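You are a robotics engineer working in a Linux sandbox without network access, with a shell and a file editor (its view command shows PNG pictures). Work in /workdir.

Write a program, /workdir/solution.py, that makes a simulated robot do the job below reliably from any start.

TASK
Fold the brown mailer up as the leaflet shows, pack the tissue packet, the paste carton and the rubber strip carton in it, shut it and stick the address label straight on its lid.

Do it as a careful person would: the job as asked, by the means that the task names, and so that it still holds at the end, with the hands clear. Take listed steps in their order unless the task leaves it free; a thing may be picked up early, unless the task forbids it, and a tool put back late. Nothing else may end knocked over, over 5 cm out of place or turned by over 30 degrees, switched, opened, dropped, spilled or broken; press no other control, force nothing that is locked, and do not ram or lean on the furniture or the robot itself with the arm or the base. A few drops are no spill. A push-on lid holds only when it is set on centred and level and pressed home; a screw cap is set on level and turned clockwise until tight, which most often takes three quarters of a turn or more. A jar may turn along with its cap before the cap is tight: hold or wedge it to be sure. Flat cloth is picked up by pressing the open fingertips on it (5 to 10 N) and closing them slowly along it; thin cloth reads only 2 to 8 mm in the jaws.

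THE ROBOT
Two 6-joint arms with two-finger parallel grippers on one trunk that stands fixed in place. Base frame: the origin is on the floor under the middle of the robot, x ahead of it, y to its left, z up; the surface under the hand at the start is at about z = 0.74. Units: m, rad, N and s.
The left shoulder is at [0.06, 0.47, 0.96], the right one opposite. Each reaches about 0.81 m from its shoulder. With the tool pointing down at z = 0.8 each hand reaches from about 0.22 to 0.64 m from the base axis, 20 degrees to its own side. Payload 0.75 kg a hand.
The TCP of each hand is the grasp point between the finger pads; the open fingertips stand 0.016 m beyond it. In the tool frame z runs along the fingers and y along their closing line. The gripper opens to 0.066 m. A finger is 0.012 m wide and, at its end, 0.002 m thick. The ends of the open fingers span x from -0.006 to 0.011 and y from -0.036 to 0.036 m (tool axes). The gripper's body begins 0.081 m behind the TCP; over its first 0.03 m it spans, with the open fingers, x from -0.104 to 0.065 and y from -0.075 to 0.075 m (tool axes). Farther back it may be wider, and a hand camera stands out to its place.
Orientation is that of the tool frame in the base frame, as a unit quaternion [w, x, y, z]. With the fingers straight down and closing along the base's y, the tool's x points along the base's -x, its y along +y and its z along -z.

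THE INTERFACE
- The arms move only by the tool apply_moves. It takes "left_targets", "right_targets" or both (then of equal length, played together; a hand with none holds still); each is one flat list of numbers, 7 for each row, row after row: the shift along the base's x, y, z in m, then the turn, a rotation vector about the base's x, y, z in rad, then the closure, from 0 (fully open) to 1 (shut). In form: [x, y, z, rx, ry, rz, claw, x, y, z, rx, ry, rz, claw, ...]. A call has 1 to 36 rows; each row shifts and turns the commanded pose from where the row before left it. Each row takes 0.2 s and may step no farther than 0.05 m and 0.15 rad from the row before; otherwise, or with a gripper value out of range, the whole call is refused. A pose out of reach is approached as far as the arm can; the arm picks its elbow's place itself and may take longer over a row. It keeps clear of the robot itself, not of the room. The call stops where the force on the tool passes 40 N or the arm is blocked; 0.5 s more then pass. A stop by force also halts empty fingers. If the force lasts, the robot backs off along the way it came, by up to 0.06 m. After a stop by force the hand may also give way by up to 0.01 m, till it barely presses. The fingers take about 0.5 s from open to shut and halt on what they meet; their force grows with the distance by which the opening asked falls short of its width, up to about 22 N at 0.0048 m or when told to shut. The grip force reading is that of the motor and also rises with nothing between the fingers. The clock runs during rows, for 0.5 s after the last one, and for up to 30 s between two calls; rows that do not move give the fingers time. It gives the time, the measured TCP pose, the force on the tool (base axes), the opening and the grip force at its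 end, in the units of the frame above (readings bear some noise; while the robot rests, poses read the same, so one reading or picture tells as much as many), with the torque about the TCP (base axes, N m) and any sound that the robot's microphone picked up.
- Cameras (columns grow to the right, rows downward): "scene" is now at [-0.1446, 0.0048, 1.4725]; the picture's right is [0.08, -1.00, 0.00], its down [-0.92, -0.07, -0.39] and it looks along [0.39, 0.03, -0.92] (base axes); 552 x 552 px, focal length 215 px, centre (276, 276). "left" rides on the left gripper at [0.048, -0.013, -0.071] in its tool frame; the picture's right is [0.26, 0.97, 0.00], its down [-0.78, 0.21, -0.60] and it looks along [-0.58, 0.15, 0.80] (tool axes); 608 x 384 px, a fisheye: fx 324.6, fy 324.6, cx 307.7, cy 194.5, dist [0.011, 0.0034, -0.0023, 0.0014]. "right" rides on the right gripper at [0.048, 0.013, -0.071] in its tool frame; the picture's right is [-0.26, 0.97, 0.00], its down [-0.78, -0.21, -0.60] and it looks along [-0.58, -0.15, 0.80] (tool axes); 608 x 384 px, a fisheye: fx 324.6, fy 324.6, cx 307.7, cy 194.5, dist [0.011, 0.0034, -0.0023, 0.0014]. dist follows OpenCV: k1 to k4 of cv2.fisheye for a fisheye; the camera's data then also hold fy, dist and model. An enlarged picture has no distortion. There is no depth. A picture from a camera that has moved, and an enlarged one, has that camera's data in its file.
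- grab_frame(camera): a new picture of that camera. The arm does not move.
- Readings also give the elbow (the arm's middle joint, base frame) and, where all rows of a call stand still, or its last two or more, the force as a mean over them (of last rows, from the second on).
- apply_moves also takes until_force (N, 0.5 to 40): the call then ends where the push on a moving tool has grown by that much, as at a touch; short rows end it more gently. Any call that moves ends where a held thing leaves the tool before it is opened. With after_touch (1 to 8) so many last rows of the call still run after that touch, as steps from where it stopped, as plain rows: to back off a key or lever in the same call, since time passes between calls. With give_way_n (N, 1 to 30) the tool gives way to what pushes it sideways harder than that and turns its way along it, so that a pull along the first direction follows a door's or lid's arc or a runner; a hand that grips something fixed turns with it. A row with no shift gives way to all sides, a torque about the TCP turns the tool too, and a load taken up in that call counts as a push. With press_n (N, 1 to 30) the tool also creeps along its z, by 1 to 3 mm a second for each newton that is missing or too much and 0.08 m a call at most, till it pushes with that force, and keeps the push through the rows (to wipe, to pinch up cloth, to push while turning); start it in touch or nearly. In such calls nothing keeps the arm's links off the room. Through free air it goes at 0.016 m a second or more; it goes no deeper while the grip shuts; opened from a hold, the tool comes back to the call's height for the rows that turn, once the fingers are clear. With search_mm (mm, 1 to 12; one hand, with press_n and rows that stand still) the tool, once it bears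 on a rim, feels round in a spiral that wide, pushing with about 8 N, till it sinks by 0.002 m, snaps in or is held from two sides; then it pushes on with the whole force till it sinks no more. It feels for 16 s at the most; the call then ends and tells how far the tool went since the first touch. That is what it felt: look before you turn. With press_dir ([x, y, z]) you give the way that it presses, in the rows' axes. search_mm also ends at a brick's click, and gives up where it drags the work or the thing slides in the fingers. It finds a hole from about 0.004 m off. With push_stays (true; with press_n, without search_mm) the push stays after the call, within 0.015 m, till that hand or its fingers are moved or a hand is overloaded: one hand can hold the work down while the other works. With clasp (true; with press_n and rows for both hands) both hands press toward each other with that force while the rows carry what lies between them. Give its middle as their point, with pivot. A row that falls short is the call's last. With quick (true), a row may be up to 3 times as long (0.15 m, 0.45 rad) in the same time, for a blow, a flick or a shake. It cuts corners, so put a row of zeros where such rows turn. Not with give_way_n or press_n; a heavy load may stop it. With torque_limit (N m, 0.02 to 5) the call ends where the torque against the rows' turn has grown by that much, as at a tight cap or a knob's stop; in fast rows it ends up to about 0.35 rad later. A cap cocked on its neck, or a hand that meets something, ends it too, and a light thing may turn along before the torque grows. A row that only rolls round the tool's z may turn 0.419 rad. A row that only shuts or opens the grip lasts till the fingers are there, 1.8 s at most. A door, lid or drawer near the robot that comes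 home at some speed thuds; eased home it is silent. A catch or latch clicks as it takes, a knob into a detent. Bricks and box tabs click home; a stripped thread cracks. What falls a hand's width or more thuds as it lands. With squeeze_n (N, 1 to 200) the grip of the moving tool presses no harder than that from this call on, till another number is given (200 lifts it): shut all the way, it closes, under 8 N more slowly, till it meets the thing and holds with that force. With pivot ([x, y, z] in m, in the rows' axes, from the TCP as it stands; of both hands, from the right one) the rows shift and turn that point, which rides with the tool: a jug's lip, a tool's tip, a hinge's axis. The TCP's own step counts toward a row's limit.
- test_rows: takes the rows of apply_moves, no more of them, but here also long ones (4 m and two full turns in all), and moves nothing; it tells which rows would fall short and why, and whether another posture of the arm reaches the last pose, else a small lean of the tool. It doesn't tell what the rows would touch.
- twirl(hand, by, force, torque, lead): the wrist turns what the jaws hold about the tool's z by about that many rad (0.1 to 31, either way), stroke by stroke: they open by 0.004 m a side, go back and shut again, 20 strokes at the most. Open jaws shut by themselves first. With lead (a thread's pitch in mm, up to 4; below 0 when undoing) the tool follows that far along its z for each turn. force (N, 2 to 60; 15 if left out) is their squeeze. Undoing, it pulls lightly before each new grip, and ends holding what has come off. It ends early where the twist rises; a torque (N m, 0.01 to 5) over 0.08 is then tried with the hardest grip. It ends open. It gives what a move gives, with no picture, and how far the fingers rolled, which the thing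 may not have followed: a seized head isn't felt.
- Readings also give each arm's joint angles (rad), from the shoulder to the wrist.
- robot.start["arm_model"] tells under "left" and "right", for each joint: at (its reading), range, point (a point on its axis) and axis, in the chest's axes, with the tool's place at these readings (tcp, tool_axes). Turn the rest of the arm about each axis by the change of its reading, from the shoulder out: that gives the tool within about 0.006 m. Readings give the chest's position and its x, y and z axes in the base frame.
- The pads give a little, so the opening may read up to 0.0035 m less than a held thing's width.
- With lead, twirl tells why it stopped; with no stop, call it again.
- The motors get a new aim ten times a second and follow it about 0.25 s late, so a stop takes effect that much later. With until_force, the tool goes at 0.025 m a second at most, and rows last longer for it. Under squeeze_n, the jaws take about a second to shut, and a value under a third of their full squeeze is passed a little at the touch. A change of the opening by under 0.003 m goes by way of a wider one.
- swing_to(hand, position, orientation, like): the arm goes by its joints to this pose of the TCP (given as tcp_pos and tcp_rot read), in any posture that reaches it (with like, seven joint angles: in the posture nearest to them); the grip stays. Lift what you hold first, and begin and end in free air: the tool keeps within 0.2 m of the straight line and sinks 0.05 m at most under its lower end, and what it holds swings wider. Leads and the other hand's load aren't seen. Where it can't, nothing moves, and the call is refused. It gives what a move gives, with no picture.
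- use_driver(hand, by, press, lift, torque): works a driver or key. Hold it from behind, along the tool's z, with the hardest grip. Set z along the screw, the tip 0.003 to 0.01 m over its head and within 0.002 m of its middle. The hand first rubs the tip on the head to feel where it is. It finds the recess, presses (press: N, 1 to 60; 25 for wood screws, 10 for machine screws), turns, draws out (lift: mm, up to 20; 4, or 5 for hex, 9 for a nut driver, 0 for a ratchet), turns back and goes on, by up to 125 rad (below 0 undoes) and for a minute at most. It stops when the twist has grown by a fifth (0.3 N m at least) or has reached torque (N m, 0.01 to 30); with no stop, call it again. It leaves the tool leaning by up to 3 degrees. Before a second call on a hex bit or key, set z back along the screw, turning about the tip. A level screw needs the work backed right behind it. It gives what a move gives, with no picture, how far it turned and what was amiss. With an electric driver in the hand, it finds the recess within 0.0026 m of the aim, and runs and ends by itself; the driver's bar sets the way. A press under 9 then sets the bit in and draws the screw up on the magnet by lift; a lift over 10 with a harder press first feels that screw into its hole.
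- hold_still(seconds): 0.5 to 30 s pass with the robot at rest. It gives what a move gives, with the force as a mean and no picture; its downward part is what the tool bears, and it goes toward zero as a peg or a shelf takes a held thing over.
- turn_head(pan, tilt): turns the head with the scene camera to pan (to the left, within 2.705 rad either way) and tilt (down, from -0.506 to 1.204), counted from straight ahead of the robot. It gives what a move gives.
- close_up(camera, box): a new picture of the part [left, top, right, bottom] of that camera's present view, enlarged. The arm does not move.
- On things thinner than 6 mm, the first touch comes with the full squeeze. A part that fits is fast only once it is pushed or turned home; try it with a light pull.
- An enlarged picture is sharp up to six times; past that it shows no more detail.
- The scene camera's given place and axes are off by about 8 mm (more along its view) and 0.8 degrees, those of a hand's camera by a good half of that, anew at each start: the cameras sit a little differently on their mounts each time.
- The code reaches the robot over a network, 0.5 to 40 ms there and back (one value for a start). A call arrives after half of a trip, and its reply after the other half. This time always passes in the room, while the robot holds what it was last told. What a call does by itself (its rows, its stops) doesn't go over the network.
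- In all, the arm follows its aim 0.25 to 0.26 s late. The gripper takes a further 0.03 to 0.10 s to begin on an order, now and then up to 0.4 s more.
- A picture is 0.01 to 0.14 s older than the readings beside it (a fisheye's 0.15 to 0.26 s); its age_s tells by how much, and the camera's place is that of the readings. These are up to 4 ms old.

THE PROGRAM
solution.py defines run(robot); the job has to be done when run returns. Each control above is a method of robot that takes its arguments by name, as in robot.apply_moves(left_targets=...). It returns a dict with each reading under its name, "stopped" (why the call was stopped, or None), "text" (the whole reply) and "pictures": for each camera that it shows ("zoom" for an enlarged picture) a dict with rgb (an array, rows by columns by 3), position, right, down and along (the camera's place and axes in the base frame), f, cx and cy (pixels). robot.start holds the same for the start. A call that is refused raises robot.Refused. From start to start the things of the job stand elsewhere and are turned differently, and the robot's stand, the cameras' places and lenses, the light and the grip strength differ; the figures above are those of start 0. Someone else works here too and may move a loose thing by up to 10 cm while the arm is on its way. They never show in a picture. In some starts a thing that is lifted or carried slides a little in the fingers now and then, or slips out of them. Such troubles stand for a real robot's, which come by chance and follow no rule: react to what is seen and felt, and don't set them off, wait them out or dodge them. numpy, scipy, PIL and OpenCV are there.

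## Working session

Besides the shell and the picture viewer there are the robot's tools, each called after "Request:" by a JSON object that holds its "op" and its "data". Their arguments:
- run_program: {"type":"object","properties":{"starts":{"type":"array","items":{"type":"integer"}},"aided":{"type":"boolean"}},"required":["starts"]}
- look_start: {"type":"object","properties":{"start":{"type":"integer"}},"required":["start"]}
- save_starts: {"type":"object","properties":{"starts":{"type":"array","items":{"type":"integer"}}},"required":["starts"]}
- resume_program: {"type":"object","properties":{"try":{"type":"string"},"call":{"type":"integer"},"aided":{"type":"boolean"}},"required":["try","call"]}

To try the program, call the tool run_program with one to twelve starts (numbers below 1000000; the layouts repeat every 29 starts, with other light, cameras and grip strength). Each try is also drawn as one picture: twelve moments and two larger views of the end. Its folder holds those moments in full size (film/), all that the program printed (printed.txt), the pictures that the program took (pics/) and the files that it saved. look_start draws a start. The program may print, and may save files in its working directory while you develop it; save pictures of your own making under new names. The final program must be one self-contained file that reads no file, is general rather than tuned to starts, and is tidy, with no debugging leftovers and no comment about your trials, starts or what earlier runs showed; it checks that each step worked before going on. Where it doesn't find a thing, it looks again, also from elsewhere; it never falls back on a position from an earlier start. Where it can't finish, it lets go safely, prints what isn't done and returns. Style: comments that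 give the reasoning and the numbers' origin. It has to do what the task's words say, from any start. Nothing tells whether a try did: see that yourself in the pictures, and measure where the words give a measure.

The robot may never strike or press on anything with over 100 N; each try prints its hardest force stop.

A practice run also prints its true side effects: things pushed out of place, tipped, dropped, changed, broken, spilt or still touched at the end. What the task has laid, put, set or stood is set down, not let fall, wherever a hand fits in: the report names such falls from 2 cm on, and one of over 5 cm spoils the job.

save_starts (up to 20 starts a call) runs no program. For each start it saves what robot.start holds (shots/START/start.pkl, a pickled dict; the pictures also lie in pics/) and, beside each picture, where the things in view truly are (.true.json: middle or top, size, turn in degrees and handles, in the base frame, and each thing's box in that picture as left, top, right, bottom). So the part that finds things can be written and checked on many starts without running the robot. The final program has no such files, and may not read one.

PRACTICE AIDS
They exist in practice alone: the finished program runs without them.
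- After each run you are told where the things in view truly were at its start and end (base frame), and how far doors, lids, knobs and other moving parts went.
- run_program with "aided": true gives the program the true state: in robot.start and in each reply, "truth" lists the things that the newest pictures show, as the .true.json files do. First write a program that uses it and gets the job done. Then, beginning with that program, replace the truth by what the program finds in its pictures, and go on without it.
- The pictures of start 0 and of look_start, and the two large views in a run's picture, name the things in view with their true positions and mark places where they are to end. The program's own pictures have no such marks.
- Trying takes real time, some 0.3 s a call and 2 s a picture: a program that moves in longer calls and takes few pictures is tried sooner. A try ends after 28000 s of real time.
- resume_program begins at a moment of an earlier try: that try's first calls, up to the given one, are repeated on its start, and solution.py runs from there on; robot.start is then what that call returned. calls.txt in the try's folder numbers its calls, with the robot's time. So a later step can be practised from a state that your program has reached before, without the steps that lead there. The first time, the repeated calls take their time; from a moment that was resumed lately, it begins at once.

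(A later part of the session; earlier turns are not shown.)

View /workdir/runs/043_start13/film.png

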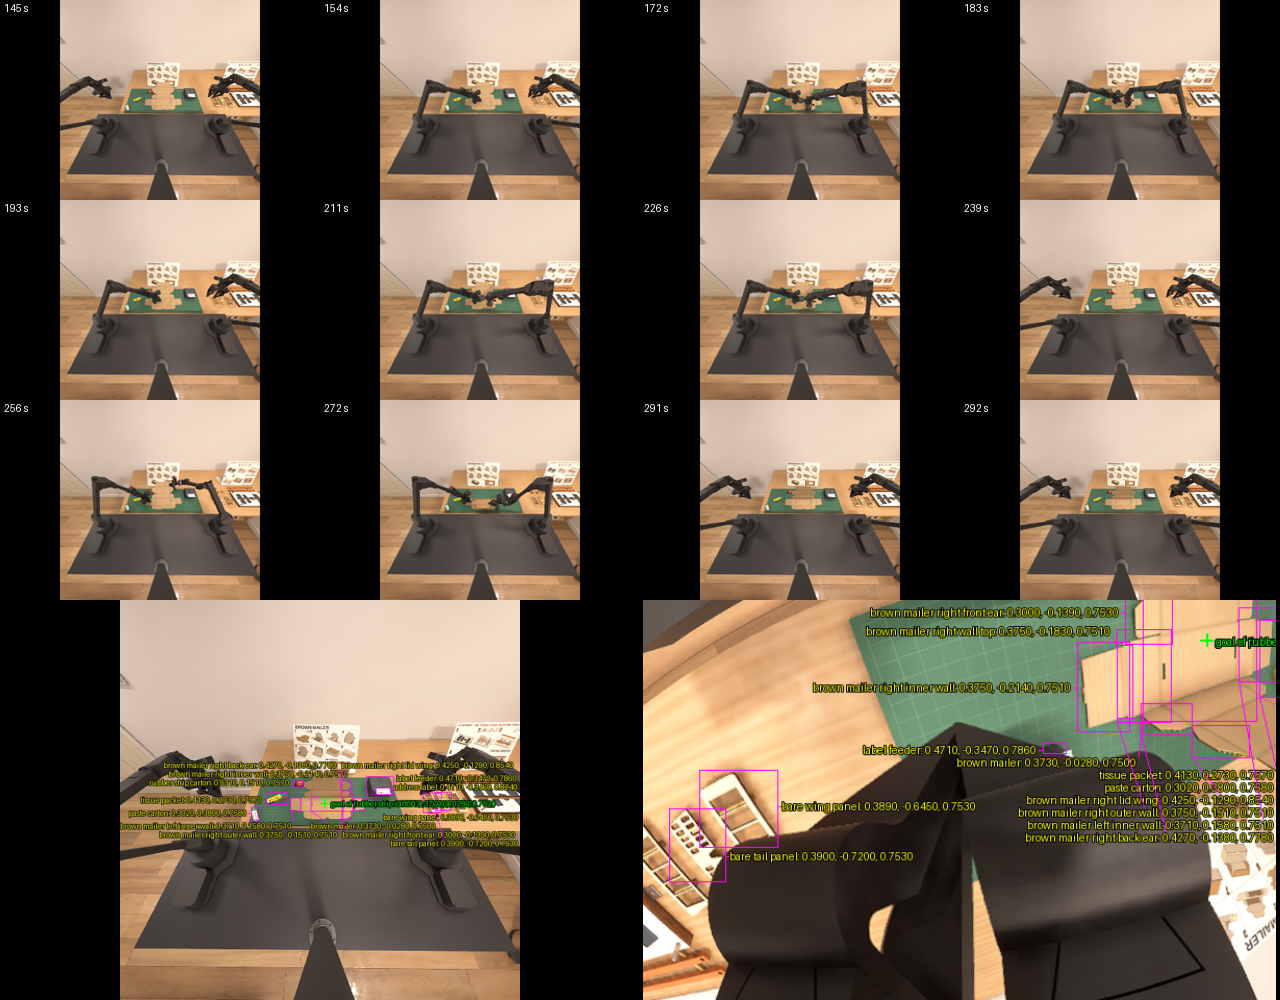

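```bash
cd /workdir; ls; wc -l src/*.py dev/*.py
```

```text
__pycache__
build.sh
dev
last.sh
mont.py
my
pics
runs
shots
solution.py
src
start0
  341 src/a_motion.py
  183 src/b_vision.py
  164 src/c_calib.py
   42 src/d_mailer.py
  126 src/e_space.py
  188 src/f_fold.py
   15 dev/chk.py
   23 dev/e1.py
   18 dev/e2.py
   16 dev/e3.py
   26 dev/e4.py
   20 dev/e5.py
    5 dev/e6.py
   88 dev/e7.py
   67 dev/geo.py
   91 dev/harness.py
   33 dev/kin0.py
   61 dev/vis0.py
 1507 total
```

```bash
cd /workdir; cat src/a_motion.py src/d_mailer.py
```

```text
import numpy as np
import cv2
from scipy.ndimage import map_coordinates
from scipy.optimize import least_squares
from scipy.spatial.transform import Rotation

MM = 1e-3
rad = np.radians
EX, EY, EZ = np.eye(3)


class Failed(Exception):
    """A step that could not be done; the text says which."""


def Rx(a):
    c, s = np.cos(a), np.sin(a)
    return np.array([[1, 0, 0], [0, c, -s], [0, s, c]])


def Ry(a):
    c, s = np.cos(a), np.sin(a)
    return np.array([[c, 0, s], [0, 1, 0], [-s, 0, c]])


def Rz(a):
    c, s = np.cos(a), np.sin(a)
    return np.array([[c, -s, 0], [s, c, 0], [0, 0, 1]])


def rotvec(R):
    return Rotation.from_matrix(R).as_rotvec()


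def turn(v):
    return cv2.Rodrigues(np.asarray(v, float))[0]


def unit(v):
    v = np.asarray(v, float)
    return v / np.linalg.norm(v)


def wrap(a):
    return (a + np.pi) % (2 * np.pi) - np.pi


def aim(z, y):
    """Tool axes with the fingers along z, closing along y as nearly as can be."""
    z = unit(z)
    y = unit(np.asarray(y, float) - z * np.dot(y, z))
    return np.column_stack([np.cross(y, z), y, z])


def point(z, top):
    """Tool axes with the fingers along z and the bulky camera bracket (-x) toward `top`."""
    return aim(z, np.cross(top, z))


# ---------------------------------------------------------------- the arms

DOWN = np.diag([-1.0, 1.0, -1.0])
# Link lengths, from robot.start["arm_model"].
UPPER, UPPER_LEAN, FORE, HAND = np.hypot(0.06, 0.3), np.arctan2(0.06, 0.3), 0.2997, 0.1997
WRIST_TO_TOOL = np.array([[0, 0, 1.0], [0, 1, 0], [-1, 0, 0]])
JOINT_LOW = np.array([-3.0, -1.75, 0.30, -2.9, -1.76, -2.9])
JOINT_HIGH = np.array([3.0, 1.16, 3.0, 2.9, 2.12, 2.9])
OPENING = 0.066
# Middle of the shut fingers' end, in tool axes. All hand paths are paths of this point.
TIP = np.array([3.5, 0, 16]) * MM
# From slow sweeps: how far each joint's aim leads it per N m of torque read, the middle of the
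# torque readings between which it sticks, and the lead that its friction takes (rad). At the
# shoulder that is 20 mm of dead way in height each time it reverses.
GIVE = np.array([7.5, 8.0, 3.9, 20, 12, 20]) * 1e-3
MID_TORQUE = np.array([0, 0.75, 0.15, 0, 0, 0])
WIND_UP = np.array([3.0, 20, 6.5, 2, 4.2, 1.5]) * 1e-3
ROW_TIME = 0.2
# Corners of the gripper's rail, camera bracket and wrist (tool axes). By test_rows they must stay
# ahead of x = 0.177 wherever they are lower than the top of the robot's own platform.
BULK = np.array([[x, y * s, z] for s in (1, -1) for x, y, z in (
    (-20, 75, -74), (17, 75, -74), (-20, 75, -97), (17, 75, -97), (-36, 60, -96), (29, 60, -96), (-105, 21, -96),
    (-115, 21, -118), (-73, 21, -137), (-22, 33, -135), (22, 33, -135), (-22, 33, -180), (22, 33, -180))]) * MM
PLATFORM_X, PLATFORM_Z = 0.177, 0.9


def shoulder(side):
    return np.array([0.06, 0.47 * side, 0.96])


def forward(side, q):
    """TCP, tool axes, and the axis and a point of each joint."""
    S = shoulder(side)
    R1 = Rz(q[0])
    E = S + R1 @ Ry(q[1]) @ [0.06, 0, 0.3]
    R3 = R1 @ Ry(q[1] + q[2] - np.pi / 2)
    W = E + R3[:, 0] * FORE
    R4 = R3 @ Rx(q[3])
    R5 = R4 @ Ry(q[4])
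    R6 = R5 @ Rx(q[5])
    axes = np.array([EZ, R1[:, 1], R1[:, 1], R3[:, 0], R4[:, 1], R5[:, 0]])
    return W + R6[:, 0] * HAND, R6 @ WRIST_TO_TOOL, axes, np.array([S, S, E, W, W, W])


def inverse(side, tcp, R, near=None):
    """Joint angles for a TCP pose, on the wrist's branch nearest to `near`; None out of reach."""
    w = tcp - R[:, 2] * HAND - shoulder(side)
    d = np.linalg.norm(w)
    if not 0.05 < d < UPPER + FORE:
        return None
    q1 = np.arctan2(w[1], w[0])
    q2 = (np.arctan2(np.hypot(w[0], w[1]), w[2]) - UPPER_LEAN
          - np.arccos((UPPER**2 + d * d - FORE**2) / (2 * UPPER * d)))
    q3 = np.pi + UPPER_LEAN - np.arccos((UPPER**2 + FORE**2 - d * d) / (2 * UPPER * FORE))
    M = (Rz(q1) @ Ry(q2 + q3 - np.pi / 2)).T @ R @ WRIST_TO_TOOL.T
    q4, q5, q6 = np.arctan2(M[1, 0], -M[2, 0]), np.arccos(np.clip(M[0, 0], -1, 1)), np.arctan2(M[0, 1], M[0, 2])
    q = np.array([q1, q2, q3, q4, q5, q6])
    if near is None:
        return q
    flipped = np.array([q1, q2, q3, q4 + np.pi, -q5, q6 + np.pi])
    return min((near + wrap(q - near), near + wrap(flipped - near)), key=lambda v: abs(v - near).sum())


def sag(side, q):
    """Lead that the arm's own weight takes at each joint (masses and rates fitted to readings)."""
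    _, R, axes, at = forward(side, q)
    masses = ((0.8, 0.3 * at[1] + 0.7 * at[2], 2), (0.73, 0.45 * at[2] + 0.55 * at[3], 4),
              (0.75, at[3] + R @ [-0.019, 0, 0.095], 6))
    load = sum(m * 9.81 * np.cross(axes, p - at)[:, 2] * (np.arange(6) < n) for m, p, n in masses)
    return load * np.array([0, 3.6, 2.5, 10, 5, 0]) * 1e-3


class Arm:
    """One arm: its readings, their calibration, and the pose it was last sent to."""

    def __init__(self, name, reply):
        self.name, self.side = name, 1 if name == "left" else -1
        self.offset = np.zeros(6)      # true joint angles less the read ones
        self.sense = np.zeros(6)       # way each joint last turned, -1 to 1
        self.mount = None              # the camera's true place and axes in the tool frame
        self.read(reply)
        self.gap = min(self.width, OPENING)
        # Per joint: a constant part of its aim's lead and its wind-up, learnt from each free move.
        self.lead = np.column_stack([np.zeros(6), WIND_UP])
        self.doubt = np.array([np.diag([0.003, 0.2 * w]) ** 2 for w in WIND_UP])
        self.learnt_at = self.q.copy()
        self.find_aim()
        self.let_be()

    def read(self, reply):
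        get = lambda key: np.array(reply[f"{self.name}_{key}"], float)
        q = get("joint angles")[[0, 1, 3, 4, 5, 6]] * ([-1, 1, 1, -1, 1, -1] if self.side > 0 else 1)
        # The TCP is read finer than the joints, so it refines the three large joints.
        tcp, _, axes, points = forward(self.side, q)
        q[:3] += np.linalg.lstsq(np.cross(axes[:3], tcp - points[:3]).T, get("tcp_pos") - tcp, rcond=0.1)[0]
        self.q, self.width = q, float(get("width"))
        force = get("mean force" if f"{self.name}_mean force" in reply else "wrist_force")
        # The force reading stands for the large joints' torques, the moment for the wrist's.
        self.torque = np.r_[np.cross(axes[:3], points[3] - points[:3]) @ force, axes[3:] @ get("moment")]
        self.force = force

    def pose(self):
        """Where the fingertip truly is, and the tool's axes."""
        tcp, R = forward(self.side, self.q + self.offset)[:2]
        return tcp + R @ TIP, R

    def let_be(self):
        """Take the present pose as the goal, which ends any push."""
        self.goal, self.goal_axes = self.pose()
        self.goal_q, self.loaded_q, self.push = self.q.copy(), self.q.copy(), np.zeros(3)

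    def joints(self, tip, R, near=None):
        """Readings that put the fingertip at this pose; None if the arm can't take them."""
        q = inverse(self.side, tip - R @ TIP, R, None if near is None else near + self.offset)
        if q is None:
            return None
        q = q - self.offset
        return q if np.all(q > JOINT_LOW) and np.all(q < JOINT_HIGH) else None

    def ease(self, tip, R):
        """How well the arm takes this pose (rad to spare): under 0 it can't, from 0.35 on it works well.

        A straight wrist is to be shunned like a joint's limit: there the rolls swing wildly.
        """
        q = self.joints(tip, R)
        bulk = tip + (BULK - TIP) @ R.T
        room = np.maximum(bulk[:, 0] - PLATFORM_X, bulk[:, 2] - PLATFORM_Z).min()
        return -1 if q is None else min(q[4], (q - JOINT_LOW).min() + 0.25, (JOINT_HIGH - q).min() + 0.25, room * 30)

    def choose(self, choices, poses):
        """The first of the choices whose poses(choice) the arm takes well, or else the best."""
        rated = [(min(0.35, *(self.ease(*pose) for pose in poses(choice))), -k) for k, choice in enumerate(choices)]
        return choices[-max(rated)[1]]

    def error(self):
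        """From the fingertip to its goal; against a thing this is the push, about 1 N a mm."""
        return self.goal - self.pose()[0]

    def yields(self, q):
        """How far each joint gives way for each newton at the fingertip."""
        tcp, R, axes, points = forward(self.side, q)
        return GIVE[:, None] * np.cross(axes, tcp + R @ TIP - points)

    def felt(self):
        """The fingertip's push, from how far the joints trail their goals; good to about 2 N."""
        trust = np.array([1, 0.5, 1, 1, 1, 0.3])
        return np.linalg.lstsq(self.yields(self.q) * trust[:, None], (self.loaded_q - self.q) * trust, rcond=None)[0]

    def find_aim(self):
        """The pose that the motors aim at, from the torques: at the start, and after a stop."""
        self.aim = forward(self.side, self.q + sag(self.side, self.q) + self.lead[:, 0]
                           - (self.torque - MID_TORQUE) * GIVE)[:2]
        self.doubt[:, 0, 0] += 0.002**2

    def learn(self):
        """Kalman step on the leads, from how far a free move ended off its goal."""
        travel = abs(self.q - self.learnt_at).sum()
        self.learnt_at = self.q.copy()
        for j in range(6):
            P = self.doubt[j] + np.diag([0.001 + 0.003 * min(travel, 1), 0.02 * WIND_UP[j]]) ** 2
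            h = np.array([1, self.sense[j]])
            gain = P @ h / (h @ P @ h + 0.0007**2)
            self.lead[j] += gain * np.clip(self.goal_q[j] - self.q[j], -0.02, 0.02)
            self.lead[j, 1] = np.clip(self.lead[j, 1], 0.3 * WIND_UP[j], 2 * WIND_UP[j])
            self.doubt[j] = P - np.outer(gain, h @ P)

    def rows(self, path):
        """Rows for apply_moves that take the true fingertip along (tip, axes, gap, push) steps.

        Each joint is aimed past its goal by the lead that weight, friction and the push take.
        """
        tcp, R = self.aim
        rows = []
        for tip, axes, gap, push in path:
            q = self.joints(tip, axes, self.goal_q)
            if q is None:
                raise Failed(f"the {self.name} hand can't reach {np.round(tip, 3)}")
            loaded = q + self.yields(q) @ push
            self.sense = np.clip(self.sense + (loaded - self.loaded_q) / 0.001, -1, 1)
            tcp2, R2 = forward(self.side, loaded + sag(self.side, q) + self.lead[:, 0] + self.sense * self.lead[:, 1])[:2]
            # A row's limits are 0.05 m and 0.15 rad; what is over goes into the next row.
            shift, spin = tcp2 - tcp, rotvec(R2 @ R.T)
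            shift = np.round(shift * min(1, 0.049 / max(np.linalg.norm(shift), 1e-9)), 4)
            spin = np.round(spin * min(1, 0.148 / max(np.linalg.norm(spin), 1e-9)), 3)
            tcp, R = tcp + shift, turn(spin) @ R
            rows += [*shift, *spin, float(np.clip(1 - gap / OPENING, 0, 1))]
            self.goal, self.goal_axes, self.goal_q, self.gap = np.array(tip), axes, q, gap
            self.loaded_q, self.push = loaded, push
        self.aim = tcp, R
        return [float(v) for v in rows]


class Path(list):
    """Steps of one row each, built on from an arm's goal."""

    def __init__(self, arm):
        super().__init__()
        self.arm, self.end = arm, (arm.goal, arm.goal_axes, arm.gap, arm.push)

    def to(self, tip=None, axes=None, gap=None, push=None, speed=0.12, steps=None):
        p0, R0, g0, f0 = self.end
        f1 = f0 if push is None else np.zeros(3) + push
        p1 = p0 if tip is None else np.asarray(tip, float)
        spin = np.zeros(3) if axes is None else rotvec(axes @ R0.T)
        g1 = g0 if gap is None else gap
        n = steps or int(max(1, np.ceil(np.linalg.norm(p1 - p0) / (speed * ROW_TIME)),
                             np.ceil(np.linalg.norm(spin) / min(0.11, speed)), np.ceil(abs(g1 - g0) / 0.02),
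                             np.ceil(np.linalg.norm(f1 - f0) / 3)))
        for k in np.arange(1, n + 1) / n:
            self.append((p0 + (p1 - p0) * k, turn(spin * k) @ R0, g0 + (g1 - g0) * k, f0 + (f1 - f0) * k))
        self.end = self[-1]
        return self

    def by(self, shift, **how):
        return self.to(self.end[0] + shift, **how)

    def wait(self, steps):
        self.extend([self.end] * steps)
        return self


class Rig:
    """The robot's calls, with both arms kept up to date."""

    def __init__(self, robot):
        self.robot = robot
        self.left, self.right = Arm("left", robot.start), Arm("right", robot.start)
        self.arms = (self.left, self.right)
        self.stopped = None

    def take(self, reply):
        for arm in self.arms:
            arm.read(reply)
        self.stopped, self.text = reply["stopped"], reply["text"]

    def play(self, *paths, free=False, **options):
        """Run paths side by side; `free` if they end in free air. False if the robot stopped."""
        n = max(len(p) for p in paths)
        for path in paths:
            path.wait(n - len(path))
        # 33 rows and three still ones, which let the arm come to rest and give a mean force.
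        for k in range(0, n, 33):
            targets = {}
            for path in paths:
                rows = path.arm.rows(path[k:k + 33])
                targets[path.arm.name + "_targets"] = rows + [0, 0, 0, 0, 0, 0, rows[-1]] * 3
            self.take(self.robot.apply_moves(**targets, **options))
            if self.stopped:
                for path in paths:
                    path.arm.find_aim()
                    path.arm.let_be()
                return False
            for path in paths:
                if f"{path.arm.name} hand out of reach" in self.text:
                    path.arm.find_aim()
        for path in paths if free else ():
            path.arm.learn()
        return True

    def settle(self, *arms, within=1.0 * MM):
        """In free air, take out what is left between the fingertips and their goals."""
        for _ in range(4):
            off = [arm for arm in arms if np.linalg.norm(arm.error()) > within]
            if not off:
                break
            for arm in off:
                # A joint within an encoder's step (1.5 mrad) of its goal is left as it is.
                miss = arm.goal_q - arm.q
                arm.sense = np.where(abs(miss) > 0.0008, np.sign(miss), 0.7 * arm.sense)
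            self.play(*[Path(arm).wait(1) for arm in off], free=True)

    def go(self, *paths, **how):
        """Run paths that end in free air, and settle there."""
        done = self.play(*paths, free=True)
        if done:
            self.settle(*[p.arm for p in paths], **how)
        return done

    def picture(self, camera, box=None):
        if box is None:
            return View(self.robot.grab_frame(camera=camera)["pictures"][camera])
        return View(self.robot.close_up(camera=camera, box=[int(v) for v in box])["pictures"]["zoom"])


# ---------------------------------------------------------------- the mailer's panels

def mailer_panels():
    """name: (parent, a point on its crease, the crease's axis, outline), all on the flat blank in mm."""
    across = lambda x0, x1, y: [(x0, -y), (x1, -y), (x1, y), (x0, y)]
    panels = {
        "floor": (None, None, None, across(-47.5, 47.5, 93)),
        "front": ("floor", (-47.5, 0), (0, 1), across(-104.6, -47.5, 90)),
        "back": ("floor", (47.5, 0), (0, -1), across(47.5, 105.6, 90)),
        "lid": ("back", (105.6, 0), (0, -1), across(105.6, 197, 82)),
        "tuck": ("lid", (197, 0), (0, -1), [(197, -77.4), (228, -77.4), (243, -70), (250, -55), (250, 55), (243, 70),
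                                            (228, 77.4), (197, 77.4)])}
    ear = [(50.5, 90), (102.9, 90), (102, 108), (87.3, 133.1), (54.2, 133.1)]
    wing = [(108, 82), (190.3, 82), (173.2, 130.7), (147.2, 130.7), (131, 119.3), (122, 110.9), (115.5, 103), (110, 92)]
    for name, s in (("left", 1), ("right", -1)):
        for part, parent, y, outline in (
                ("front ear", "front", 90, [(-x, y) for x, y in ear]), ("back ear", "back", 90, ear), ("wing", "lid", 82, wing),
                ("outer", "floor", 93, [(-48.8, 93), (48.8, 93), (48.8, 151), (-48.8, 151)]),
                ("top", name + " outer", 151, [(-47, 151), (47, 151), (47, 158), (-47, 158)]),
                ("inner", name + " top", 158, [(-44.8, 158), (44.8, 158), (41.8, 213.7), (-41.8, 213.7)])):
            panels[f"{name} {part}"] = parent, (0, y * s), (s, 0), [(x, y * s) for x, y in outline]
    return panels


PANELS = mailer_panels()


def folded(panel, angles):
    """Rotation and shift (mm) that carry a panel from the flat blank to where these angles (degrees) put it."""
    parent, on_crease, axis, _ = PANELS[panel]
    if parent is None:
        return np.eye(3), np.zeros(3)
    R, t = folded(parent, angles)
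    p, bend = np.r_[on_crease, CARD / 2], turn(np.r_[axis, 0] * rad(angles.get(panel, 0)))
    return R @ bend, t + R @ (p - bend @ p)


def on_panel(panel, angles, points):
    R, t = folded(panel, angles)
    return np.asarray(points, float) @ R.T + t
```

```bash
cd /workdir; cat src/e_space.py src/f_fold.py
```

```text
# ---------------------------------------------------------------- free moves

def hand_balls(side, gap):
    """Balls (x, y, z, radius in tool axes) that cover fingers, rail, wrist and both cameras."""
    balls = [(x, s * (gap / MM / 2 + y), z, r) for s in (1, -1) for x, y, z, r in (
        (3.5, 1, 12, 5), (2.5, 4, 2, 8), (1, 8, -14, 13), (0, 13, -34, 19), (0, 16, -58, 23))]
    balls += [(-2, y, -86, 20) for y in range(-60, 61, 20)] + [(0, 0, z, 34) for z in (-145, -175, -205)]
    balls += [(-14, 0, -112, 32), (-52, 0, -122, 22), (-88, 0, -117, 33), (52, -13 * side, -82, 14), (32, -13 * side, -86, 10)]
    return np.array(balls) * MM


def arm_balls(side, q, balls):
    tcp, R, _, at = forward(side, q)
    forearm = np.linspace(at[3], at[2], 7)[1:]
    return np.r_[tcp + balls[:, :3] @ R.T, forearm], np.r_[balls[:, 3], [0.036] * 6]


class Room:
    """What a hand must keep clear of, as convex slabs: axes, origin, outline and half thickness."""

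    def __init__(self, slabs, balls):
        self.balls = balls
        self.axes, self.origin, self.half = (np.array([s[k] for s in slabs]) for k in (0, 1, 3))
        sides = []
        for _, _, outline, _ in slabs:
            a = np.array(outline, float)
            edge = np.roll(a, -1, 0) - a
            normal = edge[:, ::-1] * [1, -1] / np.linalg.norm(edge, axis=1)[:, None]
            normal *= np.sign(np.sum((a - a.mean(0)) * normal, axis=1))[:, None]
            sides.append(np.resize(np.c_[normal, -np.sum(a * normal, axis=1)], (8, 3)))
        self.sides = np.array(sides)

    def clearance(self, centres, radii):
        local = (centres - self.origin[:, None]) @ self.axes / MM
        beside = (local[..., :2] @ self.sides[..., :2].transpose(0, 2, 1) + self.sides[:, None, :, 2]).max(-1)
        apart = np.hypot(np.maximum(beside, 0), np.maximum(abs(local[..., 2]) - self.half[:, None], 0)) * MM
        other = np.linalg.norm(centres - self.balls[0][:, None], axis=-1) - self.balls[1][:, None]
        return (np.minimum(apart.min(0), other.min(0)) - radii).min()


class Mover(Cell):
    """Moves through free air that go round the mailer, the feeder, the leaflet and the other arm."""

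    def __init__(self, robot):
        super().__init__(robot)
        self.angles = {}       # how far each crease is folded, in degrees

    def other(self, arm):
        return self.left if arm is self.right else self.right

    def room(self, arm):
        B, slabs = self.box, []
        for name, (_, _, _, outline) in PANELS.items():
            R, t = folded(name, self.angles)
            slabs.append((B.axes @ R, B(R @ [0, 0, CARD / 2] + t), outline, CARD / 2))
        # Blocks (x, y, top) on the bench: itself, the goods' corner, the feeder with its label, the leaflet.
        for (x0, x1), (y0, y1), top in (((-900, 900), (-900, 900), 0), ((-110, 255), (225, 450), 20),
                                        ((48, 181), (-370, -270), 80), ((285, 400), (-240, 240), 230)):
            slabs.append((self.blank.axes, self.blank(0, 0, top - 200), [(x0, y0), (x1, y0), (x1, y1), (x0, y1)], 200))
        slabs.append((np.eye(3), np.array([0, 0, PLATFORM_Z - 0.11]), [(-300, -900), (172, -900), (172, 900), (-300, 900)], 100))
        other = self.other(arm)
        return Room(slabs, arm_balls(other.side, other.q + other.offset, hand_balls(other.side, other.gap)))

    def route(self, arm, start, end, balls):
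        """Corners (joint angles) of a clear way: straight if it can be, else by one or two places drawn at random."""
        room = self.room(arm)
        clearance = lambda q: room.clearance(*arm_balls(arm.side, q + arm.offset, balls))
        length = lambda a, b: np.linalg.norm((a - b) * [0.55, 0.5, 0.4, 0.15, 0.22, 0.12])
        ends = [(q, clearance(q) - 0.002) for q in (start, end)]

        def clear(a, b):
            n = int(length(a, b) / 0.008) + 2
            for k in np.argsort(np.arange(n) * 0.618 % 1)[::-1]:
                q = a + (b - a) * k / (n - 1)
                # 15 mm covers the corners that the arm cuts; less will do close to a tight start or end.
                if clearance(q) < min(0.015, *(c + 0.15 * length(q, e) for e, c in ends)):
                    return False
            return True

        if clear(start, end):
            return [start, end]
        random, trees = np.random.default_rng(0), ([[start]], [[end]])
        for k in range(600):
            near, far = trees[k % 2], trees[1 - k % 2]
            branch = near[random.integers(len(near)) if k > 60 else 0]
            tcp, R = forward(arm.side, branch[-1])[:2]
            step = random.normal(size=3) * 0.05 + (EZ * random.random() - R[:, 2] * random.random()) * 0.1
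            q = inverse(arm.side, tcp + step, R, branch[-1])
            if q is None:
                continue
            q[3:] += (far[0][0] - q)[3:] * random.random() ** 3
            if np.any(q < JOINT_LOW) or np.any(q > JOINT_HIGH) or not clear(branch[-1], q):
                continue
            near.append(branch + [q])
            for other in sorted(far, key=lambda b: length(b[-1], q) + 0.05 * len(b))[:3]:
                if clear(q, other[-1]):
                    way = near[-1] + other[::-1]
                    return way[::-1] if k % 2 else way
        raise Failed(f"no clear way for the {arm.name} hand")

    def travel(self, arm, tip, axes, gap=None, carries=()):
        """A path to this pose that touches nothing on the way; `carries` are more balls in tool axes."""
        gap = arm.gap if gap is None else gap
        end = arm.joints(tip, axes)
        if end is None:
            raise Failed(f"the {arm.name} hand can't reach {np.round(tip, 3)}")
        way = self.route(arm, arm.goal_q, end, np.array([*hand_balls(arm.side, max(gap, arm.gap)), *carries]))
        path = Path(arm)
        for a, b in zip(way, way[1:]):
            poses = [forward(arm.side, q + arm.offset)[:2] for q in np.linspace(a, b, 41)]
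            cost = np.cumsum([0] + [max(np.linalg.norm(p[0] - o[0]) / 0.032, np.linalg.norm(rotvec(p[1] @ o[1].T)) / 0.125,
                                        abs(b - a).max() / 40 / 0.2) for o, p in zip(poses, poses[1:])])
            for k in np.interp(np.linspace(0, cost[-1], int(cost[-1]) + 2)[1:], cost, np.linspace(0, 1, 41)):
                tcp, R = forward(arm.side, a + (b - a) * k + arm.offset)[:2]
                path.to(tcp + R @ TIP, R, gap, push=0, steps=1)
            path.wait(1)
        return path

    def park(self, *arms):
        """Hands up and out to their own sides, where they hide nothing from the head."""
        for arm in arms or self.arms:
            tip = np.array([0.27, 0.43 * arm.side, 0.97])
            if np.linalg.norm(arm.goal - tip) > 0.01:
                self.play(self.travel(arm, tip, Rx(rad(-15 * arm.side)) @ DOWN), free=True)


# ---------------------------------------------------------------- folding

HOLD = 11      # N on the card; with the joints' friction, 18 N would read as 40 N and stop the robot


def leaning(side, out, toward=0, roll=0):
    """Tool axes with the hand leaning `out` to that side and `toward` the robot, rolled first (degrees)."""
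    return Rx(rad(-out * side)) @ Ry(rad(-toward)) @ Rz(rad(roll * side)) @ DOWN


def side_on(side, ahead, pitch):
    """Tool axes from that side, bracket up: pointing inward, `ahead` of that and `pitch` down (degrees)."""
    a, p = rad(ahead), rad(pitch)
    return point([np.cos(p) * np.sin(a), -side * np.cos(p) * np.cos(a), -np.sin(p)], EZ)


def corner_drop(axes):
    """How far (mm) the lowest corner of a 10 by 2 mm fingertip lies under its middle."""
    return abs(axes[2, 0]) * 5 + abs(axes[2, 1]) * 2


def finger(axes, gap, toward):
    """From the point between the fingertips to the inner edge of the one that lies more `toward`."""
    return axes[:, 1] * gap / 2 * np.sign(axes[:, 1] @ toward)


class Folder(Mover):

    def hold(self, arm, *choices):
        """Press shut fingertips on the card, at the first (x, y, axes) that suits the arm."""
        B = self.box
        x, y, axes = arm.choose(choices, lambda c: [(B(c[0], c[1], 5), B.axes @ c[2])])
        axes, low = B.axes @ axes, CARD + corner_drop(axes)
        self.go(self.travel(arm, B(x, y, low + 10) - axes[:, 2] * 0.035, axes, 0).to(B(x, y, low + 5)))
        self.play(Path(arm).to(B(x, y, low - 0.5), speed=0.02).to(push=-EZ * HOLD))

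    def let_go(self, arm, back=0.04):
        self.play(Path(arm).to(push=0).by(-arm.goal_axes[:, 2] * back, speed=0.06), free=True)

    def catch_edge(self, arm, edge, out, axes, gap, force):
        """Set one fingertip on the mat beyond a flat panel's edge and press its pad against that edge.

        It must meet the edge while it still bears on the mat, or it rides over the thin card.
        The holding hand leans against the push, so that the blank stays where it is.
        """
        B, holder = self.box, self.other(arm)
        inward, outer = -B.axes @ out, finger(axes, gap, B.axes @ out)
        start = B(edge + out * 6 + EZ * corner_drop(axes)) - outer
        self.go(self.travel(arm, start + EZ * 0.03, axes, gap).to(start + EZ * 0.006))
        self.play(Path(arm).to(start - EZ * MM, speed=0.015).to(push=-EZ * 3))
        start[2] = arm.pose()[0][2]
        self.play(Path(arm).to(start + inward * 0.008, push=inward * 3 - EZ * 3.5, speed=0.012))
        for _ in range(4):
            was = (arm.pose()[0] - start) @ inward
            self.play(Path(arm).to(start + inward * was, push=inward * force - EZ * 3.5, steps=3),
                      Path(holder).to(push=-inward * force * 0.45 - EZ * HOLD, steps=3))
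            if (arm.pose()[0] - start) @ inward < was + 0.7 * MM:
                break
        return arm.pose()[0] + outer, outer

    def crease_flat_panel(self, arm, panel, edge, out, axes, top, follow, force=5.5, gap=0.034):
        """Bend a flat panel up by its edge to `top` degrees, so that a finger fits under it afterward.

        Only friction (0.65) lifts the edge, and only while the pad is within 30 degrees of square
        to it, so the hand turns by `follow` of the panel's angle. False if the edge slipped off.
        """
        B, edge, out = self.box, np.r_[edge, 0], unit([*out, 0])
        met, outer = self.catch_edge(arm, edge, out, B.axes @ axes, gap, force)
        self.play(Path(arm).to(met - outer, push=B.axes @ out * -force - EZ * 0.5, steps=4))
        given, held = 0, True
        for angles in np.array_split(np.linspace(0, top, int(top / 2.5) + 1), [1, 4, 8, 13]):
            path = Path(arm)
            for angle in angles:
                R, t = folded(panel, {panel: angle})
                spin, inward = B.axes @ turn(rotvec(R) * follow) @ B.axes.T, -B.axes @ R @ out
                path.to(met + B.axes @ (R @ edge + t - edge) * MM - spin @ outer + inward * given, spin @ B.axes @ axes,
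                        push=B.axes @ R @ EZ * min(angle / 15, 1) * force * 0.3 + inward * force, steps=1)
            self.play(path)
            # What the card and the arms give is taken up, to keep the push; a jump means a slip.
            gave = -arm.error() @ inward
            given += gave
            held = gave < force * 0.6 * MM
            if not held:
                break
        self.angles[panel] = max(0, angle - 20)
        self.play(Path(arm).wait(8 * held).by(-inward * 0.012, push=0, speed=0.04),
                  Path(self.other(arm)).wait(8 * held).to(push=-EZ * HOLD, steps=2))
        return held

    def wedge_under(self, arm, start, end, axes, gap, force=2):
        """Slide the lower fingertip along the mat, under a raised flap and on under the panel that bears it."""
        B, axes = self.box, self.box.axes @ axes
        lower, way = finger(axes, gap, -EZ), unit(B(*end, 0) - B(*start, 0))
        self.go(self.travel(arm, B(*start, 35) - lower - way * 0.01, axes, gap).to(B(*start, 7) - lower))
        self.play(Path(arm).to(B(*start, 0) - lower, speed=0.015).to(push=-EZ * 3))
        z = B.local(arm.pose()[0] + lower)[2]
        self.play(Path(arm).to(B(*end, z) - lower, push=way * force * 2 - EZ * 2, speed=0.02))

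    def raise_back(self):
        """Get a finger under the lid by way of its wing, and lift lid and back wall like a page."""
        B, hand, holder, gap = self.box, self.right, self.left, 0.06
        self.hold(holder, (140, 20, side_on(1, 70, 55)), (140, 50, side_on(1, 55, 50)), (140, 50, side_on(1, 45, 43)))
        toward = hand.choose([30, 20, 38], lambda a: [(B(160, -114, 4), leaning(-1, out, a)) for out in (9, -12)])
        self.crease_flat_panel(hand, "right wing", (160, -130.7), (0, -1), leaning(-1, 9, toward), 36, 0.55)
        self.let_go(holder, 0.02)
        self.hold(holder, (15, 0, side_on(1, 70, 55)), (15, 20, side_on(1, 60, 50)), (20, 70, side_on(1, 0, 38)))
        self.wedge_under(hand, (150, -137), (140, -70), leaning(-1, 47), gap)

        def fork(angle, y=-70):
            # The hand rolls with the lid, which keeps the lower finger's pad flat on it.
            R, t = folded("back", {"back": angle})
            axes = B.axes @ leaning(-1, np.interp(angle, [0, 20, 70], [47, 48, 60])) @ Rz(rad(-angle))
            return B(R @ [140, y, 0] + t) + axes[:, 1] * gap / 2, axes, gap, B.axes @ R @ EZ * min(2.5, angle / 8)

        # The crease springs back by a third; the lid can't go farther before it meets the holding hand.
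        self.arc(hand, fork, 5, 82, 30)
        self.angles["back"] = 42
        self.play(Path(hand).to(*fork(30, -150)[:2]), free=True)
        self.let_go(holder)

    def arc(self, arm, pose, start, top, end):
        """Fold along pose(angle) up to `top`, stay the 5 s that a crease takes to set, and ease back to `end`."""
        path = Path(arm)
        for angle in np.linspace(start, top, int(abs(top - start) / 2.5) + 2):
            path.to(*pose(angle), steps=1)
        path.wait(22)
        for angle in np.linspace(top, end, int(abs(top - end) / 5) + 2)[1:]:
            path.to(*pose(angle)[:3], push=0, steps=1)
        self.play(path)

    def push_forward(self, x):
        """Slide the blank ahead by the foot of the raised back wall.

        The second fingertip keeps the floor down, as the lid's weight all but tips the blank backward.
        """
        B, hand, gap = self.box, self.left if self.box.origin[1] > -0.02 else self.right, 0.04
        lean = hand.choose([15, 25, 35], lambda a: [([x + 0.024, B.origin[1], MAT_Z], side_on(hand.side, 0, 90 - a))])
        axes = side_on(hand.side, 0, 90 - lean)
        start = B(17, 0, CARD + corner_drop(axes))
        self.go(self.travel(hand, start + EZ * 0.025, axes, gap).to(start + EZ * 0.004))
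        self.play(Path(hand).to(start, speed=0.02).to(push=-EZ * 2))
        self.play(Path(hand).to([x + 0.026, start[1], hand.pose()[0][2]], push=EX * 2.5 - EZ * 2, speed=0.04))
        self.box = Frame(x, B.origin[1])
        self.play(Path(hand).by([-0.008, 0, 0.03], push=0), free=True)

    def fold_front(self):
        B, hand, holder, gap = self.box, self.right, self.left, OPENING
        self.hold(holder, (5, 18, side_on(1, 0, 42)))
        across = lambda lean: Ry(rad(-lean)) @ Rx(rad(15)) @ Rz(rad(90)) @ DOWN
        self.crease_flat_panel(hand, "front", (-104.6, -25), (-1, 0), across(6), 45, 0.7, force=9, gap=gap)
        self.look(hand)
        rest, B = self.angles["front"], self.box

        def pad(angle):
            # At first the pad bears the wall's edge 8 mm above its tip; later the tip bears on the wall.
            axes = B.axes @ across(np.interp(angle, [20, 60, 100, 147], [6, 15, 25, 10]))
            R, t = folded("front", {"front": angle})
            normal, face = B.axes @ R @ EZ, B(R @ [-96.6, -35, 0] + t)
            tip = B(R @ [-104.6, -35, 0] + t) + axes[:, 2] * 0.008
            tip = face if (tip - face) @ normal > 0 or angle > 90 else tip
            way = unit(normal + B.axes[:, 0] * np.interp(angle, [30, 90], [1, 0]))
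            return tip - finger(axes, gap, -EX), axes, gap, way * np.clip((angle - rest) / 3, 0, 4.5)

        start, axes = pad(rest)[:2]
        self.go(self.travel(hand, start + [-0.007, 0, 0.02], axes, gap).by(-EZ * 0.02))
        self.arc(hand, pad, rest, 147, 75)
        self.angles["front"] = 90
        self.play(Path(hand).by(EZ * 0.04), free=True)
        self.let_go(holder)

    def overfold_back(self):
        """Bend the back wall far enough past upright for it to stand by itself."""
        B, hand, holder, rest = self.box, self.right, self.left, self.angles["back"]
        # The lid sweeps the whole floor, so the holding hand stands on the side wall.
        self.hold(holder, (0, 143, side_on(1, 0, 50)))

        def peg(angle, y=-45, off=6):
            R, t = folded("back", {"back": angle + 5})      # the lid's own crease gives a little
            axes = B.axes @ side_on(-1, np.interp(angle, [90, 147], [0, 15]), 20)
            return B(R @ [190, y, -off] + t), axes, 0, B.axes @ R @ EZ * np.clip((angle - rest) / 15, 0, 1.5)

        self.go(self.travel(hand, *peg(rest - 10, -160, 15)[:3]).to(peg(rest - 10, off=15)[0]), within=0.004)
        self.arc(hand, peg, rest - 5, 147, 70)
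        self.angles["back"] = 90
        self.play(Path(hand).to(peg(70, -160)[0]), free=True)
        self.let_go(holder)
```

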